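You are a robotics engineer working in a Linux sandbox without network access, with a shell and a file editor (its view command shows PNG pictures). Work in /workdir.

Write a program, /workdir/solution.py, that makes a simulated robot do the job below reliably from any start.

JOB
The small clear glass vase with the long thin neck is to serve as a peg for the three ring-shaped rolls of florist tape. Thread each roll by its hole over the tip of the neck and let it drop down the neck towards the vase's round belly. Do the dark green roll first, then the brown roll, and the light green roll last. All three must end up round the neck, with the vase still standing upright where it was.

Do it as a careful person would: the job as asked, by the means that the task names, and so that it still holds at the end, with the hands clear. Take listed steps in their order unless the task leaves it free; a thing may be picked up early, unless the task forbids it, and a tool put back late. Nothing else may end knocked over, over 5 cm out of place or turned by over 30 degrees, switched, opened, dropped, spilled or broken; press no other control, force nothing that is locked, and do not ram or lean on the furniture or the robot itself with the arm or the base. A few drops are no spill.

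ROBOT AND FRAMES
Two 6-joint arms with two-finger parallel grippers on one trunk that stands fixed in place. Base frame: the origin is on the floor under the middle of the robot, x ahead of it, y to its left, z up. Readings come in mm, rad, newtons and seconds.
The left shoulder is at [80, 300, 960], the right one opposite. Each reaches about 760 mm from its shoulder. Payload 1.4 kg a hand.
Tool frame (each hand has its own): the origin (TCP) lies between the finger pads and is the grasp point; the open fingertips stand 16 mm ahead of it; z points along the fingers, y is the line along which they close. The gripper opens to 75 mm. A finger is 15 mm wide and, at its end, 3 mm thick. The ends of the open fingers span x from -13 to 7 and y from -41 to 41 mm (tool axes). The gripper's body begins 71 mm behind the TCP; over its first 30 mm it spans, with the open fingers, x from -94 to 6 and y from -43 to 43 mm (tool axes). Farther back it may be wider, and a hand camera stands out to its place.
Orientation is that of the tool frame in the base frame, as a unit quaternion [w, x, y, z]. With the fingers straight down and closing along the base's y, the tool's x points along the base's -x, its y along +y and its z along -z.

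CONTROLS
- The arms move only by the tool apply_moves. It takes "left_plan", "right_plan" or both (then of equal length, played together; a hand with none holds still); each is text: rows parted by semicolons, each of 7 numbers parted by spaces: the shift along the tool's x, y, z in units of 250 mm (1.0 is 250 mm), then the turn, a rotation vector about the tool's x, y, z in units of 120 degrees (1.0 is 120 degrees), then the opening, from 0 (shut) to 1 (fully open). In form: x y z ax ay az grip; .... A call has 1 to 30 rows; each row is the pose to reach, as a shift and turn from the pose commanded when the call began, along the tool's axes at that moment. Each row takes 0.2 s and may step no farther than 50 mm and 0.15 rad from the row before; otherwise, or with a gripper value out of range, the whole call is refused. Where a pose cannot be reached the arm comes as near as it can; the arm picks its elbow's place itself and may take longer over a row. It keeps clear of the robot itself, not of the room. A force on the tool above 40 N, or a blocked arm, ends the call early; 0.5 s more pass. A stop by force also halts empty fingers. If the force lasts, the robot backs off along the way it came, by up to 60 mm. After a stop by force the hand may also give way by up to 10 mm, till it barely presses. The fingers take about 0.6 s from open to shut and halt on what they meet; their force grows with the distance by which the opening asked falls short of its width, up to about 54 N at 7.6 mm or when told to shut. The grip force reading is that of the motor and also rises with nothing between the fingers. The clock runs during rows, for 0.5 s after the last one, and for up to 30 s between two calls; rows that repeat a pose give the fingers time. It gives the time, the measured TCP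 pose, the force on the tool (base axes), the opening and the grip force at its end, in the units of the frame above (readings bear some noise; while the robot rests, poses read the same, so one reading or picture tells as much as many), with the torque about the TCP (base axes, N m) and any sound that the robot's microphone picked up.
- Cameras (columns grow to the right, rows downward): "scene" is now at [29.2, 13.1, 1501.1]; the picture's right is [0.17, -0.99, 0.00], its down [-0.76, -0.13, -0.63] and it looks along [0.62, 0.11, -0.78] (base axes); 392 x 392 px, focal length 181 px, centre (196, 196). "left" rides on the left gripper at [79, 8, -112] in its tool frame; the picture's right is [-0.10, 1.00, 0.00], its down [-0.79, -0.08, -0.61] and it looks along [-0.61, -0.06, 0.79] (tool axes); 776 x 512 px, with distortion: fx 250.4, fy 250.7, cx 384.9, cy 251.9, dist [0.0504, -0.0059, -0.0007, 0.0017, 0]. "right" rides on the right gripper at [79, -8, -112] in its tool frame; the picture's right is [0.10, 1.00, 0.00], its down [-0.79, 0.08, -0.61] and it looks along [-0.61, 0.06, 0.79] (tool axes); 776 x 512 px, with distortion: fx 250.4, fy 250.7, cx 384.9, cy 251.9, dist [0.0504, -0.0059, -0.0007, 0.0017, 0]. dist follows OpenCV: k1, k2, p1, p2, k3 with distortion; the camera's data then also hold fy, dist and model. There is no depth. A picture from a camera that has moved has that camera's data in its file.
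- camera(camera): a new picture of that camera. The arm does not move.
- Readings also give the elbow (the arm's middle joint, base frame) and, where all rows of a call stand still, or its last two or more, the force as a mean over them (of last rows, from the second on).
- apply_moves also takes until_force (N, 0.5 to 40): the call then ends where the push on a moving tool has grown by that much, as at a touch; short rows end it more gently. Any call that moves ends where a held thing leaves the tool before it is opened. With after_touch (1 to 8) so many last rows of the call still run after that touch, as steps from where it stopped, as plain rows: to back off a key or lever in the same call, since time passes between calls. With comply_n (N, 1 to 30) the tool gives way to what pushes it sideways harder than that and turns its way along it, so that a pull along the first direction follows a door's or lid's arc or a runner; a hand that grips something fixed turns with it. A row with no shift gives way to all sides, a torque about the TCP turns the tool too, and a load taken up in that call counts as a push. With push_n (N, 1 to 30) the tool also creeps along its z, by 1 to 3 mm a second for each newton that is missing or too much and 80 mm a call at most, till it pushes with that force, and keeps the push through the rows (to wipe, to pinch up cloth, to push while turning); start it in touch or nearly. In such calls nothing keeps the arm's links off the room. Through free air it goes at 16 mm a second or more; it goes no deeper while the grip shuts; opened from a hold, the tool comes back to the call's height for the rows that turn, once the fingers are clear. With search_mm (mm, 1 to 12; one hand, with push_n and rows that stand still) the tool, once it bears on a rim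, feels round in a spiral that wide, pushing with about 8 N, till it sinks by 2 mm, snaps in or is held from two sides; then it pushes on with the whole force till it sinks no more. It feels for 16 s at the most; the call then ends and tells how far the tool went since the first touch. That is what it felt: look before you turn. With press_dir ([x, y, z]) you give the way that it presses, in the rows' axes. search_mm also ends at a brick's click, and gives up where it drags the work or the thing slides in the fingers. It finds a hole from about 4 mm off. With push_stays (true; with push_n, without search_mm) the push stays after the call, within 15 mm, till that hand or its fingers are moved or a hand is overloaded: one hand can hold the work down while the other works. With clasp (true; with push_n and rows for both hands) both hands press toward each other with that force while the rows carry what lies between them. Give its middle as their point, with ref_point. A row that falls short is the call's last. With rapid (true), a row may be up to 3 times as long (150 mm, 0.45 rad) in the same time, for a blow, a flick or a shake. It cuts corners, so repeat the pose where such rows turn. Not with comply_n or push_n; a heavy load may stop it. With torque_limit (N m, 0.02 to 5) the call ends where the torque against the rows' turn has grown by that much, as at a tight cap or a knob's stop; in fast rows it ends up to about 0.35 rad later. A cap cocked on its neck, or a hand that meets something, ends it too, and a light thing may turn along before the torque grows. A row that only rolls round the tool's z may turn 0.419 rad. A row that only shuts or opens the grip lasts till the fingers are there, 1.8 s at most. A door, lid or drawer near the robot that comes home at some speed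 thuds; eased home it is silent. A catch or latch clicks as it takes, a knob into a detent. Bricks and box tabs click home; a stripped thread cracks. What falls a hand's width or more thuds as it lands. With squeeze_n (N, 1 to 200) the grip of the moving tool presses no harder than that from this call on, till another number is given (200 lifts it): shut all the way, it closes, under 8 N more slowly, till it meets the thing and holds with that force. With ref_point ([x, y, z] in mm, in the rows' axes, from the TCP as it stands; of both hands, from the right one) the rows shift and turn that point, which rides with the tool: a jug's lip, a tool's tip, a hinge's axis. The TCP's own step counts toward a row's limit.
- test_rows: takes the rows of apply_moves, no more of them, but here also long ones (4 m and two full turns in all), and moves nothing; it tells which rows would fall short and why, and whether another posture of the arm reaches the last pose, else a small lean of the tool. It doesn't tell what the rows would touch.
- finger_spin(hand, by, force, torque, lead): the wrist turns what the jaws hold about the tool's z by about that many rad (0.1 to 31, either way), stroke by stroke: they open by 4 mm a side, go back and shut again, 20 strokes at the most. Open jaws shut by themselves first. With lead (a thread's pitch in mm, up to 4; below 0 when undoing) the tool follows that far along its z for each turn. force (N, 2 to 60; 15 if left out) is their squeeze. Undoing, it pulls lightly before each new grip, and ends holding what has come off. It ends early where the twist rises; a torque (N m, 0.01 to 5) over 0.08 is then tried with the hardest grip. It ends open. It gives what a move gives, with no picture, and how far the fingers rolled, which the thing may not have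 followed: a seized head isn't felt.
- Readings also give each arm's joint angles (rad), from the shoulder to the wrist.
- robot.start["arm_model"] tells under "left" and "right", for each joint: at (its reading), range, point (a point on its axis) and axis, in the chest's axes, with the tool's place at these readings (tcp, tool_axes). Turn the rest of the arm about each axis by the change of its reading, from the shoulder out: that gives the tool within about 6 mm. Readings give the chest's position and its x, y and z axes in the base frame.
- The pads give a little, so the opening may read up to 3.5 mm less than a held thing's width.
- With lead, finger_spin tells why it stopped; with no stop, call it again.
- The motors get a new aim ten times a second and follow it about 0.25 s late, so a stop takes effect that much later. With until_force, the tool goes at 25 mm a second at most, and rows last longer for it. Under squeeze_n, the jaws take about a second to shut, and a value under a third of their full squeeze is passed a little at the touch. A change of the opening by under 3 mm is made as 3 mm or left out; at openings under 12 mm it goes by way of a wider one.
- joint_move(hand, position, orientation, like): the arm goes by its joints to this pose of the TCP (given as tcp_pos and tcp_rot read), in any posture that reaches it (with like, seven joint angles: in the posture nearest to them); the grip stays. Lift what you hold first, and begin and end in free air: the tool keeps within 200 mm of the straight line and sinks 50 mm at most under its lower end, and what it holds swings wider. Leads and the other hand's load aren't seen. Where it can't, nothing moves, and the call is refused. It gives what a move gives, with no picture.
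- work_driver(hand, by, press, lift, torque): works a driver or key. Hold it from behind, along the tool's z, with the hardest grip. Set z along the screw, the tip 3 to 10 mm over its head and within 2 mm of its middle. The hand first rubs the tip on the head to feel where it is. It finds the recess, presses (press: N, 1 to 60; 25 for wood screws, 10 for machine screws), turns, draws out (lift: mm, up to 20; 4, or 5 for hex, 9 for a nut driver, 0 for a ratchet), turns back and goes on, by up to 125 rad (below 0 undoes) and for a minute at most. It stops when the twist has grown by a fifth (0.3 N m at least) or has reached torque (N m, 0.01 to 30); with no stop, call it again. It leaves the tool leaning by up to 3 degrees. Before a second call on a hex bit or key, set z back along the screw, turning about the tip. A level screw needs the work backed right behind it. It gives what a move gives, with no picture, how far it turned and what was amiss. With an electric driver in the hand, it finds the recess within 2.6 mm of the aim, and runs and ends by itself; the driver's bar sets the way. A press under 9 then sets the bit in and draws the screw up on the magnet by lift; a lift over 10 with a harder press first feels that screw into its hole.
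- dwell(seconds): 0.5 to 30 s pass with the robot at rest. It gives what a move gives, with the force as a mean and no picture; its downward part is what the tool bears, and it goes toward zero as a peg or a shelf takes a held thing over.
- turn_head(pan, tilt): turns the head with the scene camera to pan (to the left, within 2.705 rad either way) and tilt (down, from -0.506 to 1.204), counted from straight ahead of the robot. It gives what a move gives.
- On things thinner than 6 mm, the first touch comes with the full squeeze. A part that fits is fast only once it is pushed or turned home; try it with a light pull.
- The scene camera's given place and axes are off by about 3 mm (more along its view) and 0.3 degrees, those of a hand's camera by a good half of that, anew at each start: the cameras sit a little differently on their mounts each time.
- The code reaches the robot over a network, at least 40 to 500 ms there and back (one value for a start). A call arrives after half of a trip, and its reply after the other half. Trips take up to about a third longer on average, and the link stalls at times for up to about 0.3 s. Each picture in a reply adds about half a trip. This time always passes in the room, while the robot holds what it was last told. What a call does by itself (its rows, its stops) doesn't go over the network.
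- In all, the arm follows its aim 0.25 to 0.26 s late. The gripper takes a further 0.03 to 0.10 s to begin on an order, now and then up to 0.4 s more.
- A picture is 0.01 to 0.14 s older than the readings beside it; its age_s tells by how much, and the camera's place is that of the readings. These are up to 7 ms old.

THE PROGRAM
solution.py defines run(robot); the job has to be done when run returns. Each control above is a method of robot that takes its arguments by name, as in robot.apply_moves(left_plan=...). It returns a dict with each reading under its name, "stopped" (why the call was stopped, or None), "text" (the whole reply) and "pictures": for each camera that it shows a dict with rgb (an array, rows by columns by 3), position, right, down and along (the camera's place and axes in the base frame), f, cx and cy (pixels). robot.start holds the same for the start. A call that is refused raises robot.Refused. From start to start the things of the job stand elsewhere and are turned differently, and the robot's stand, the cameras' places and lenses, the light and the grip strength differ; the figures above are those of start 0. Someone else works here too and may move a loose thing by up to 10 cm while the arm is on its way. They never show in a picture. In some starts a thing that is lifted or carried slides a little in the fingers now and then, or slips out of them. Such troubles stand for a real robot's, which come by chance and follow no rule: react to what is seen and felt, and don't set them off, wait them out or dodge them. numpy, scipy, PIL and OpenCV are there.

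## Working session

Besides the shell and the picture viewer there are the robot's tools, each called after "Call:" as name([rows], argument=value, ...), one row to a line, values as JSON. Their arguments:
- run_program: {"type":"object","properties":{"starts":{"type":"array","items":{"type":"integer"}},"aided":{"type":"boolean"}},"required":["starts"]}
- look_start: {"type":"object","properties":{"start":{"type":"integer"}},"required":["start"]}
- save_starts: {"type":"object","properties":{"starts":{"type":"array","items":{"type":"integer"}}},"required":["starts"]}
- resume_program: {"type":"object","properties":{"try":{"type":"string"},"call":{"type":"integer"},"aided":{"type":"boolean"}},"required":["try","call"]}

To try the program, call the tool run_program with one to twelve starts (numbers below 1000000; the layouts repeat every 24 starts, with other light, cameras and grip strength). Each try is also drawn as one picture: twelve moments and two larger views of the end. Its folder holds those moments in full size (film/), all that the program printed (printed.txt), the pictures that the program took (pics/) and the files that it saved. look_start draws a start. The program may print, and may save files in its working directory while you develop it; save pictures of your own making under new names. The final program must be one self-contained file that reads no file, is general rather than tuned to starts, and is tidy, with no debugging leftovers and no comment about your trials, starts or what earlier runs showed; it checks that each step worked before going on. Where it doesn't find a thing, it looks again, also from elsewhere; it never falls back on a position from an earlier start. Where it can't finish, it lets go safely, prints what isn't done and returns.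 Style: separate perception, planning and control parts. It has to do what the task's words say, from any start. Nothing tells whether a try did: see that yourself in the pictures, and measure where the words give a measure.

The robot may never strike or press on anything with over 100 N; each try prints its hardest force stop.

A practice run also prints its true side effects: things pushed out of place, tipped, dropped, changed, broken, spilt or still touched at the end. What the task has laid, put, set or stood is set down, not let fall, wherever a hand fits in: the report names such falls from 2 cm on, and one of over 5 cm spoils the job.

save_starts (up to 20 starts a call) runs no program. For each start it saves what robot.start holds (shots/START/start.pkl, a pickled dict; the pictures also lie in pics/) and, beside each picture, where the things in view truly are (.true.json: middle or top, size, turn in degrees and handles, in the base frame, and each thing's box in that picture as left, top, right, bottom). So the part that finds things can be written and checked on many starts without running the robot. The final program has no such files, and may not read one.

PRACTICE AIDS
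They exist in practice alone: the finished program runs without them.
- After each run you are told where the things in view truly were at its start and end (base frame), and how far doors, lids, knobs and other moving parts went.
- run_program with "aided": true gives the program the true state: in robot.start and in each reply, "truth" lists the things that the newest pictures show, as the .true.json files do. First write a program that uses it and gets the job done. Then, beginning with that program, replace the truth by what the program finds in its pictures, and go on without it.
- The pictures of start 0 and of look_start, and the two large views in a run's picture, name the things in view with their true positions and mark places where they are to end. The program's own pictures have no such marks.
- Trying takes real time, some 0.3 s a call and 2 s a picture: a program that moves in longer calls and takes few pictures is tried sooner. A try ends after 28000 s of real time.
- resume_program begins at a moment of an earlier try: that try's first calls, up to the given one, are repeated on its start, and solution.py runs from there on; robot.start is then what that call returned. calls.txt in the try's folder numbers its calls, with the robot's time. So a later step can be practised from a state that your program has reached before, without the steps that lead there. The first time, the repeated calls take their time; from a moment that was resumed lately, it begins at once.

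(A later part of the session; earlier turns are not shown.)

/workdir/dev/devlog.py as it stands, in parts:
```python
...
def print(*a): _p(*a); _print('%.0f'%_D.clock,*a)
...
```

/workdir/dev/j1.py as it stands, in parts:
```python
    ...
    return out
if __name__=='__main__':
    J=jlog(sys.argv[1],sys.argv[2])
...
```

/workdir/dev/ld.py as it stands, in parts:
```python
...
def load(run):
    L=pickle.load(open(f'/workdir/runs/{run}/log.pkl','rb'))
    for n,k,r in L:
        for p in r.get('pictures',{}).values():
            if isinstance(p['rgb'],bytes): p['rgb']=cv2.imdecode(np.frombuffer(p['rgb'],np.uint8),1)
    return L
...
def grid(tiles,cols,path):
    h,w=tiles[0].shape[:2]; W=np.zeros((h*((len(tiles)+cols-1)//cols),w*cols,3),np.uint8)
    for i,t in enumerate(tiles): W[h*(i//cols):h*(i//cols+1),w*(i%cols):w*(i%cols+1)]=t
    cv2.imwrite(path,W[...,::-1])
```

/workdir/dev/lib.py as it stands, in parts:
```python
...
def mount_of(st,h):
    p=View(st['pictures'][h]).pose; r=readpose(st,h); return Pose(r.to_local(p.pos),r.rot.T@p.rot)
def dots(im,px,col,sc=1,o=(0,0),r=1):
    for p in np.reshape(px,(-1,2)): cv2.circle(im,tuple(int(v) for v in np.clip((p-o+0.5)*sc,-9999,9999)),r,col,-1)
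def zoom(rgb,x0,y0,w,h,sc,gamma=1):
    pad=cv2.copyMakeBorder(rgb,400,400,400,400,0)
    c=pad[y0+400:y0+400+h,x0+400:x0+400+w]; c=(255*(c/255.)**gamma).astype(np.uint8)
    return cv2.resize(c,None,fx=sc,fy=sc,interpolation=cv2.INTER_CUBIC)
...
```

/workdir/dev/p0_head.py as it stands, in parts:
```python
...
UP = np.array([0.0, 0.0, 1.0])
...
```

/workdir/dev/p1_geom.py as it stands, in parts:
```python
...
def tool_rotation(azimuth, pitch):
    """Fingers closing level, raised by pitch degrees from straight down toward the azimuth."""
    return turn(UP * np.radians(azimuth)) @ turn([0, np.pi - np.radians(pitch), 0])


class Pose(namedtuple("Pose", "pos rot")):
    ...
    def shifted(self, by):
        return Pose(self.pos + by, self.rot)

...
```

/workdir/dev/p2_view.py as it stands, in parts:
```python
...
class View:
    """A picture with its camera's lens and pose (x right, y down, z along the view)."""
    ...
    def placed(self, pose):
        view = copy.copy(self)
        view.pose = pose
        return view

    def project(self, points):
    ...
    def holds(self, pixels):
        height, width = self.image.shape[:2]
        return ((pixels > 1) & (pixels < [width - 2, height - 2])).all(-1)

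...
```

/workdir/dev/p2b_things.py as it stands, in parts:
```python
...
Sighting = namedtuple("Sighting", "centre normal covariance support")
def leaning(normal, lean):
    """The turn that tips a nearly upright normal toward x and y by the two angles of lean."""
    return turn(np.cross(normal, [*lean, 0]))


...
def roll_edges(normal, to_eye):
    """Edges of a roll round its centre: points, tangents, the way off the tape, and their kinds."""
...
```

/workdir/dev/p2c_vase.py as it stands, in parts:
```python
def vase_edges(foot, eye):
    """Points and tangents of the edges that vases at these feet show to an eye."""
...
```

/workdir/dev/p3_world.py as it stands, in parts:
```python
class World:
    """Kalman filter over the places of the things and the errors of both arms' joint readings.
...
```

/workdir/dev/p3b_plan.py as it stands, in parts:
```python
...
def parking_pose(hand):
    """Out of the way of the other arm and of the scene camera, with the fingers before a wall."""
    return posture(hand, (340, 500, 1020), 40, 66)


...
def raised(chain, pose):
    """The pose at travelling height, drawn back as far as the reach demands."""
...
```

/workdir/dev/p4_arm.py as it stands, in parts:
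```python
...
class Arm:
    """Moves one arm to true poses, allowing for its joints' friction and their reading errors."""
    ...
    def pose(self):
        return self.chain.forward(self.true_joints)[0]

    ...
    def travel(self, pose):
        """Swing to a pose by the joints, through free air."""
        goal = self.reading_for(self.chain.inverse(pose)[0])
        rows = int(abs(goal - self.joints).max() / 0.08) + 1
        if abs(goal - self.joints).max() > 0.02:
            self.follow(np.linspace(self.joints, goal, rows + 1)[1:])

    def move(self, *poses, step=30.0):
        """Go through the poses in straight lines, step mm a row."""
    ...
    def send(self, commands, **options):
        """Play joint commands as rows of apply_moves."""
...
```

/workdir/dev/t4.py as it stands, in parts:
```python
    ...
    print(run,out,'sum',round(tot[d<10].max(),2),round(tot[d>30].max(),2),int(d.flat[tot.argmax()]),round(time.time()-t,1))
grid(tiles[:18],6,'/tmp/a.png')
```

```bash
cd /workdir; python3 -c "
import json,numpy as np
np.set_printoptions(precision=1,suppress=True,linewidth=200)
o=json.load(open('runs/009_start1/out.json'))
for a,b in zip(o,o[1:]): print(b[0],int(sum(b[1])),(np.array(b[2])-a[2]).round().astype(int),np.array(b[3])-o[0][3])
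"; sed -n 52,60p runs/009_start1/calls.txt; python3 - <<'E'
import sys; sys.path.insert(0,'/workdir/dev')
from ld import *
L=load('009_start1'); print(L[5][2]['text']); print(L[5][1])
E
```

```text
hold 0 [-2  2  2  0  0  0] [ 0.1  0.2 -0.5]
hold 0 [0 0 0 0 0 0] [ 0.1  0.2 -0.4]
hold 0 [ 0 -2  0  0  0  0] [ 0.   0.2 -0.3]
hold 0 [0 0 0 0 0 0] [ 0.   0.2 -0.3]
j1 -5 [ 2 -7  3  0  0  0] [-0.7  0.3  2.3]
j1 -5 [-2 -3  0  2  0  0] [-0.8  0.7  4.5]
j1 -5 [  2   0 -15  11   0   0] [-0.4 -0.2  9.4]
j1 -5 [ -2  -9   7 -11   0   2] [ 0.7  0.8 13.5]
j1 -5 [ 0 -2  0  2  0 -2] [ 0.   0.2 14.6]
j1 -5 [ 0  0 -5  5  0  0] [ 0.   0.2 15.5]
j1 5 [ 0  0  1 -3  0  0] [ 0.3  0.  16. ]
j1 5 [ 2 -3  4 -2  0  2] [-0.1 -0.2 15.9]
j1 5 [ 0  0 15 -7  0  0] [-1.   0.3 11.5]
j1 5 [ 0  0  0 -4  0  0] [-0.9  0.1 11.5]
j1 5 [ 0  1 -8 14  2 -2] [-1.8  0.  12.1]
j1 5 [ 0  0 -2 -1 -2  0] [-1.1 -0.1 13.1]
j1 5 [ 0  2 -2 -4  0  0] [-0.4 -0.5 13.4]
j1 5 [ 0  2  4 -3  0  2] [-0.5 -0.9 11.2]
j1 5 [ 0  0  8 -6  0  0] [-0.7 -0.5  9.2]
j1 5 [ 0  7 -1  0  0  0] [-0.1 -0.1  5.2]
j1 -5 [  0   9 -19  13   0   0] [ 0.8 -0.6  6.1]
j1 -5 [ 0  0 -4  1  0 -2] [ 0.7 -0.1  6.7]
j1 -5 [ 0 -2 -7  4  2  0] [ 1.3 -0.8  9.3]
j1 -5 [ 0  0  7 -5  0  0] [ 1.1 -1.1  8.4]
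j2 -5 [-2  0 -9  7 -2  0] [ 1.2 -0.3 10.1]
j2 -5 [  2   0   7 -11   0   2] [ 1.9 -1.1  9.4]
j2 -5 [ 0  0 -1  2  0  0] [ 1.8 -1.1  9.9]
j2 -5 [0 0 0 0 0 0] [ 1.7 -0.8 10.2]
j2 -5 [  0   2 -14   5   0   0] [ 2.8 -1.2 13.9]
j2 -5 [ 0 -4 -4 -5  0  0] [ 4.6 -1.6 17.8]
j2 5 [ 0  0 12 -5  0  0] [ 3.3 -1.3 13.9]
j2 5 [ 0 -2  2  5  0  0] [ 2.3 -1.1 12.7]
j2 5 [ 0  0  7 -7  0  0] [ 2.4 -1.3 11.8]
j2 5 [0 0 0 7 2 0] [ 1.2 -1.4 11.2]
j2 5 [ 0  0 12 -4  0  0] [ 0.2 -0.6  6.6]
j2 5 [ 0  0  0  0 -2  1] [ 0.  -0.7  6.7]
j2 5 [ 0 -1  7 -3  0 -1] [-0.9 -0.6  4.3]
j2 5 [2 0 7 0 2 0] [-2.  -0.6  2.4]
j2 5 [-2 -2  9 -2 -2  0] [-2.9  0.2 -0.8]
j2 5 [0 0 0 5 0 0] [-3.5  0.7 -0.9]
j2 -5 [-2  0 -7  4  0  0] [-2.6  1.2  0.9]
j2 -5 [ 2  2 -7  3  0  0] [-2.5  0.8  2.2]
j2 -5 [ -2   0 -14   4   0   0] [-1.   0.6  7.2]
j2 -5 [ 2  0  2 -9  0  1] [ 0.3 -0.1  8.6]
j3 -5 [ 0  0 -2  2  0  0] [ 0.2 -0.4  8.6]
j3 -5 [ 0  0  2 -7  0  0] [ 1.2 -0.8  9.8]
j3 -5 [ 0 -2  0 -7  0  0] [ 2.  -1.3 10.9]
j3 -5 [ 0  2 -5  3  0  0] [ 2.7 -1.4 11.7]
j3 -5 [  0  -2   3 -12   0   0] [ 3.9 -2.  12.7]
j3 -5 [ 0  0  2 -7  0  0] [ 4.9 -2.7 13.7]
j3 5 [ 0  2 -2  2  0  0] [ 4.7 -2.7 13.5]
j3 5 [ 2  0 -2 11  0  0] [ 3.2 -2.3 12.8]
j3 5 [-2 -2  7 -6  0  0] [ 3.  -1.9 10.8]
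j3 5 [0 0 4 9 0 0] [ 1.1 -1.3  7.9]
j3 5 [ 0  0  1 -2  0 -1] [ 1.2 -0.8  7.9]
j3 5 [2 0 0 2 2 0] [ 0.8 -1.5  7.9]
j3 5 [ 0  0  0 10 -2  0] [-1.1 -0.9  5.9]
j3 5 [-2  0 -1 14  0  0] [-3.2  0.3  4.2]
j3 5 [2 0 0 0 0 0] [-3.3  0.   4.3]
j3 5 [-2  0  0  4  0  0] [-3.6  0.3  4. ]
j3 -5 [  2   2 -12   5   2   0] [-2.8 -0.1  7.1]
j3 -5 [ -2  -2   8 -12   0   0] [-1.9 -0.1  6.1]
j3 -5 [ -2   2 -12   5  -2   0] [-0.7  0.6  9.9]
j3 -5 [  4  -2  10 -17   3   1] [ 0.4 -1.4  8.6]
big11 26 [ 0  0  7  5 -1 -1] [-1.5 -0.6  5.4]
big11 -26 [-2  0  4 -9  0  1] [-0.6 -0.8  5.9]
big11 26 [ 2  0  5 11  0  0] [-3.5 -0.4  1.7]
big11 -26 [  0   2 -19   5   0   0] [-1.3 -0.7  7.9]
big14 26 [  0  -2  21 -12   0   0] [-2.5  0.   2.1]
big14 -26 [  0   0 -19   3   0   0] [ 0.  -0.9  9. ]
big14 26 [0 0 5 9 0 0] [-2.3 -0.4  5.7]
big14 -26 [ 0  0 -2 -4  0  0] [-1.5 -0.9  6.5]
big52 26 [-2 -2 23 -8  0  0] [-3.7  0.6 -0.6]
big52 -26 [  0   2 -30   8   0   0] [-0.4 -0.9  9.3]
big52 26 [ 2 -2 33 -7  0  0] [-4.5  0.5 -1.7]
big52 -26 [ -2   4 -48  16   0   0] [ 1.1 -0.7 14.6]
52 107.5 s apply_moves
53 108.7 s apply_moves
54 110.0 s apply_moves
55 111.4 s apply_moves
56 112.7 s apply_moves
57 114.0 s apply_moves
58 115.4 s apply_moves
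59 116.8 s apply_moves
60 118.0 s apply_moves
clock: 110.0
left_tcp_pos: [662.9, 78.4, 951.1]
left_tcp_rot: [0.429, 0.142, 0.888, -0.087]
left_wrist_force: [6.7, -1.8, 0.8]
left_mean force: [6.08, -1.96, 0.11]
left_moment: [0.06, 0.01, 0.0]
left_grip_width: 66.8
left_grasp_force: 27.4
left_joint angles: [0.347, 0.911, 0.0, 0.85, 0.476, 1.564, 0.035]
left_elbow: [275.1, 222.0, 1121.9]
right_tcp_pos: [592.4, -51.7, 958.7]
right_tcp_rot: [0.331, -0.486, 0.78, 0.213]
right_wrist_force: [-4.1, -2.1, -0.6]
right_mean force: [-4.76, -0.98, -0.94]
right_moment: [-0.04, -0.01, -0.05]
right_grip_width: 75.1
right_grasp_force: 0.1
right_joint angles: [0.325, 0.918, 0.0, 0.716, 0.876, 1.023, -0.606]
right_elbow: [278.2, -227.1, 1120.0]
left joints allow a turn about the tool's z of: [2.094, -1.92]
chest position: [-0.0, -0.2, 959.9]
chest axes: [[1.0, 0.0, 0.0], [0.0, 1.0, 0.0], [0.0, 0.0, 1.0]]
head pan, tilt: [0.0, 0.85]
{'left_plan': '0.000000 0.000000 0.000000 0.000000 0.000000 0.000000 0.000000; 0.000000 0.000000 0.000000 0.000000 0.000000 0.000000 0.000000'}
```

```bash
cd /workdir/dev; cat > e6.py <<'E'
def run(robot):
    import json
    W=World(); out=[]; rng=np.random.default_rng(0)
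    a=Arm(robot,'right',W); b=Arm(robot,'left',W); b.travel(parking_pose('left'))
    def mk(play,gain,keep,thr):
        def follow(self,path):
            commands,lead,before=[],self.command-self.joints-self.droop,self.joints
            for joints in path:
                sg=np.sign(joints-before); P=np.array(play)/1000
                want=sg*np.where(keep,np.maximum(P,sg*lead),P)
                lead=np.where(abs(joints-before)>thr,want,lead)
                commands.append(joints+self.droop+lead); before=joints
            moved=abs(path[-1]-self.joints)>0.001
            self.send(commands+commands[-1:])
            self.droop=self.droop+gain*moved*np.clip(path[-1]-self.joints,-0.01,0.01)
        return follow
    S={'none':mk([0,0,0,0,0,0],0.1,[0]*6,-1),'half':mk([2,12,5,4,2,2],0.15,[0]*6,0.001),'j2':mk([2,12,0,0,2,2],0.15,[1,1,0,0,1,1],0.001),'keep':mk([2,10,4,3,2,2],0.1,[1]*6,0.001)}
    for pn,P in (('far',Pose(np.array([690,-150,990.]),tool_rotation(13,58))),('near',Pose(np.array([500,-200,860.]),tool_rotation(13,50)))):
        a.travel(raised(a.chain,P)); a.move(P)
        for sn,f in S.items():
            Arm.follow=f; rng=np.random.default_rng(1)
            for i in range(12):
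                t=P.shifted(rng.normal(size=3)*[2,2,10]); m=[]
                for k in range(2): a.move(t,step=8); m.append(list(a.pose.pos-t.pos))
                out.append((pn,sn,m,list(a.droop)))
    json.dump(out,open('out.json','w'))
E
cat p0_head.py p1_geom.py p2_view.py p2b_things.py p2c_vase.py p3_world.py p3b_plan.py p4_arm.py p5_task.py e6.py > ../solution.py
```

```text
(no output)
```

Call:
run_program(starts=[6,9], aided=true)

```text
start 6: the program ran to its end; ended at 255 s after 197 calls; force stops 0; side effects: none; picture: runs/010_start6/film.png
truly, at the start (base frame, mm): dark green florist tape middle [591.0, -93.0, 766.0], turned 110.0 degrees; bud vase middle [676.0, 155.0, 835.0], turned 87.0 degrees; florist tape middle [467.0, 47.0, 766.0], turned -175.0 degrees; light green florist tape middle [519.0, 178.0, 766.0], turned 102.0 degrees
truly, at the end (base frame, mm): dark green florist tape middle [591.0, -93.0, 766.0], turned 110.0 degrees; bud vase middle [676.0, 155.0, 835.0], turned 87.0 degrees; florist tape middle [467.0, 47.0, 766.0], turned -175.0 degrees; light green florist tape middle [519.0, 178.0, 766.0], turned 102.0 degrees; glue gun middle [863.0, -188.0, 821.0], turned -90.0 degrees; glue gun cord middle [768.0, -474.0, 768.0]; bamboo skewer middle [863.0, 7.0, 761.0], turned -129.0 degrees; wire stand middle [933.0, -188.0, 766.0], turned to 0.1 degrees (shut 0.0, open 95.0)
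truly, parts that move: wire stand turns from 0 (shut) to 95 (open) degrees: 0.1 at the start, 0.1 to 0.1 on the way, 0.1 at the end

start 9: the program ran to its end; ended at 219 s after 197 calls; force stops 0; side effects: none; picture: runs/010_start9/film.png
truly, at the start (base frame, mm): dark green florist tape middle [420.0, -110.0, 766.0], turned 141.0 degrees; bud vase middle [632.0, 24.0, 835.0], turned -17.0 degrees; florist tape middle [520.0, 54.0, 766.0], turned -104.0 degrees; light green florist tape middle [516.0, 190.0, 766.0], turned -21.0 degrees
truly, at the end (base frame, mm): dark green florist tape middle [420.0, -110.0, 766.0], turned 141.0 degrees; bud vase middle [632.0, 24.0, 835.0], turned -17.0 degrees; florist tape middle [520.0, 54.0, 766.0], turned -104.0 degrees; light green florist tape middle [516.0, 190.0, 766.0], turned -21.0 degrees; glue gun cord middle [718.0, -424.0, 768.0]; glue gun middle [813.0, -138.0, 821.0], turned -90.0 degrees; wire stand middle [883.0, -138.0, 766.0], turned to 0.1 degrees (shut 0.0, open 95.0); bamboo skewer middle [813.0, 57.0, 761.0], turned -129.0 degrees; pliers handle middle [895.0, -276.0, 767.0], turned to 12.0 degrees (shut 0.0, open 24.0); crepe petal middle [654.0, 512.0, 761.0], its own corners [[641.0, 487.0, 762.0], [677.0, 504.0, 762.0], [660.0, 536.0, 762.0], [626.0, 515.0, 762.0]], 100% lying open; long-nose pliers middle [918.0, -310.0, 767.0], turned -4.0 degrees; crepe petal middle [678.0, 442.0, 762.0], its own corners [[658.0, 422.0, 762.0], [698.0, 428.0, 761.0], [691.0, 462.0, 761.0], [652.0, 453.0, 762.0]], 100% lying open; crepe petal middle [667.0, 382.0, 761.0], its own corners [[641.0, 370.0, 762.0], [681.0, 361.0, 762.0], [687.0, 397.0, 762.0], [646.0, 402.0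, 761.0]], 100% lying open; crepe petal middle [692.0, 577.0, 761.0], its own corners [[667.0, 564.0, 762.0], [707.0, 558.0, 762.0], [711.0, 592.0, 762.0], [670.0, 595.0, 761.0]], 100% lying open
truly, parts that move: pliers handle turns from 0 (shut) to 24 (open) degrees: 12 at the start, 12 to 12 on the way, 12 at the end; wire stand turns from 0 (shut) to 95 (open) degrees: 0.1 at the start, 0.1 to 0.1 on the way, 0.1 at the end
```

```bash
cd /workdir; python3 -c "
import json,glob,numpy as np
np.set_printoptions(precision=1,suppress=True,linewidth=200)
for f in sorted(glob.glob('runs/010*/out.json')):
  o=json.load(open(f))
  for pn in ('far','near'):
    for sn in ('none','half','j2','keep'):
        m=np.array([x[2] for x in o if x[:2]==[pn,sn]]); print(f[5:15],pn,sn,'rms1',np.sqrt((m[:,0]**2).mean(0)),'rms2',np.sqrt((m[:,1]**2).mean(0)),'max',abs(m).max((0,1)),'mean',m.mean((0,1)),np.array([x[3] for x in o if x[:2]==[pn,sn]][-1])*1000)
"
```

```text
010_start6 far none rms1 [1.  1.2 5.6] rms2 [0.9 1.1 5.2] max [ 2.   2.3 13. ] mean [-0.4  0.5 -0.1] [ -0.4   8.  -10.4   8.8   1.4  -0.4]
010_start6 far half rms1 [0.8 0.8 3.9] rms2 [0.5 0.8 3. ] max [1.6 1.5 6.6] mean [ 0.1  0.3 -1.3] [-2.  -5.5  3.1 -1.9 -0.  -0.8]
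010_start6 far j2 rms1 [1.1 0.8 4.9] rms2 [0.8 0.7 3.5] max [ 2.6  1.9 10.5] mean [-0.2 -0.2 -0.3] [-1.8 -2.6 -4.1  1.8 -0.6 -0.5]
010_start6 far keep rms1 [1.  0.7 5. ] rms2 [0.8 0.5 3. ] max [2.  1.8 9.9] mean [0.2 0.2 0.6] [-1.9 -3.6 -1.2 -1.1 -0.7 -0.2]
010_start6 near none rms1 [1.9 1.4 4.2] rms2 [1.7 1.3 3.6] max [2.9 2.9 8.8] mean [-0.2 -0.1  0.2] [-1.5 -2.3 -3.8 -0.   0.3 -0.8]
010_start6 near half rms1 [1.3 0.7 1.7] rms2 [0.9 0.4 1.1] max [2.3 1.5 3.9] mean [0.1 0.1 0.1] [-2.7 -1.8 -3.1  0.7 -2.2  0.3]
010_start6 near j2 rms1 [2.2 1.2 2.5] rms2 [1.5 0.9 1.7] max [3.8 2.5 3.5] mean [-0.5 -0.3 -0.4] [-0.9 -0.  -5.7 -1.6 -0.6  0.8]
010_start6 near keep rms1 [1.6 0.6 1.8] rms2 [1.  0.6 1.3] max [2.7 1.3 3.1] mean [0.6 0.2 0.4] [-1.2 -1.2 -4.1  0.5 -1.3  1.1]
010_start9 far none rms1 [0.9 0.9 6.8] rms2 [0.8 0.8 7.2] max [ 2.3  1.6 12.7] mean [-0.1 -0.   0.1] [-1.5 -1.6 -6.1  1.4 -1.6  1.3]
010_start9 far half rms1 [1.  0.6 2.9] rms2 [0.9 0.7 2.4] max [2.3 1.5 5.1] mean [ 0.2 -0.   0.4] [-1.8 -0.2 -7.1  4.7  0.1  1.2]
010_start9 far j2 rms1 [1.1 1.  5.3] rms2 [1.  0.6 5.5] max [ 2.   2.3 10.3] mean [ 0.1 -0.1 -0.4] [-1.5 -4.4 -3.8  3.2 -1.2  0.9]
010_start9 far keep rms1 [1.2 1.2 6.7] rms2 [0.4 0.4 3.1] max [ 2.5  2.8 11. ] mean [0.1 0.1 1. ] [-1.5 -3.  -3.   2.7 -0.9  0.5]
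010_start9 near none rms1 [2.  1.  4.1] rms2 [1.6 0.9 3.5] max [3.7 2.3 8.3] mean [-0.4 -0.1 -0.5] [-2.4 -4.  -3.8  0.5 -3.7 -0.9]
010_start9 near half rms1 [1.6 0.8 1.7] rms2 [1.  0.6 1.2] max [2.7 1.5 3.3] mean [ 0.3 -0.   0.4] [-1.  -2.  -5.2  3.2 -2.9  1.2]
010_start9 near j2 rms1 [2.5 1.  2.8] rms2 [1.8 0.6 2.1] max [4.4 2.2 5.5] mean [-0.2 -0.  -0.3] [-0.8 -2.4 -6.9  5.2 -1.3  0.5]
010_start9 near keep rms1 [1.4 0.6 1.4] rms2 [0.9 0.6 1. ] max [2.7 1.5 3.4] mean [0.3 0.1 0.2] [-1.1 -3.4 -3.5  2.4 -0.3  1.3]
```

```bash
cd /workdir/dev; cat > ov.py <<'E'
from lib import *
import sys
def getfits(run): return load(run),pickle.load(open(f'/workdir/runs/{run}/fits.pkl','rb'))
def viewof(L,f): return View(L[f['idx']][2]['pictures'][f['cam']]).placed(Pose(*f['pose']))
def tile(L,f,label='',size=380):
    v=viewof(L,f); r=Sighting(*f['res'])
    if f['name']=='vase': P=r.centre+(vase_edges(r.centre-150*UP,v.pose.pos)[0]-r.centre)@leaning(UP,r.normal[:2]).T
    else: P=r.centre+roll_edges(r.normal,v.pose.pos-r.centre)[0][::2]
    px=v.project(P); q=px[v.holds(px)] if v.holds(px).any() else px; c=((q.min(0)+q.max(0))/2).astype(int); h=int(min(300,max(50,(q.max(0)-q.min(0)).max()*0.6))); c=np.clip(c,0,[776,512])
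    im=zoom(v.image.astype(np.uint8),c[0]-h,c[1]-h,2*h,2*h,size/2/h,0.7); im=cv2.resize(im,(size,size)); dots(im,px,(255,255,0),size/2/h,c-h)
    im=im[::-1,::-1].copy(); cv2.putText(im,'%s %s %s %.2f'%(label,f['cam'],f['name'],r.support),(3,15),0,0.5,(0,255,255),1); return im
if __name__=='__main__':
    tiles=[]
    for arg in sys.argv[1:]:
        run,ids=arg.split(':'); L,F=getfits(run); tiles+=[tile(L,F[int(i)],i) for i in ids.split(',')]
    grid(tiles,4,'/tmp/a.png')
E
python3 ov.py 008_start1:15,16,17,18,21,22,41,46,47,50,79,81
```

```text
(no output)
```

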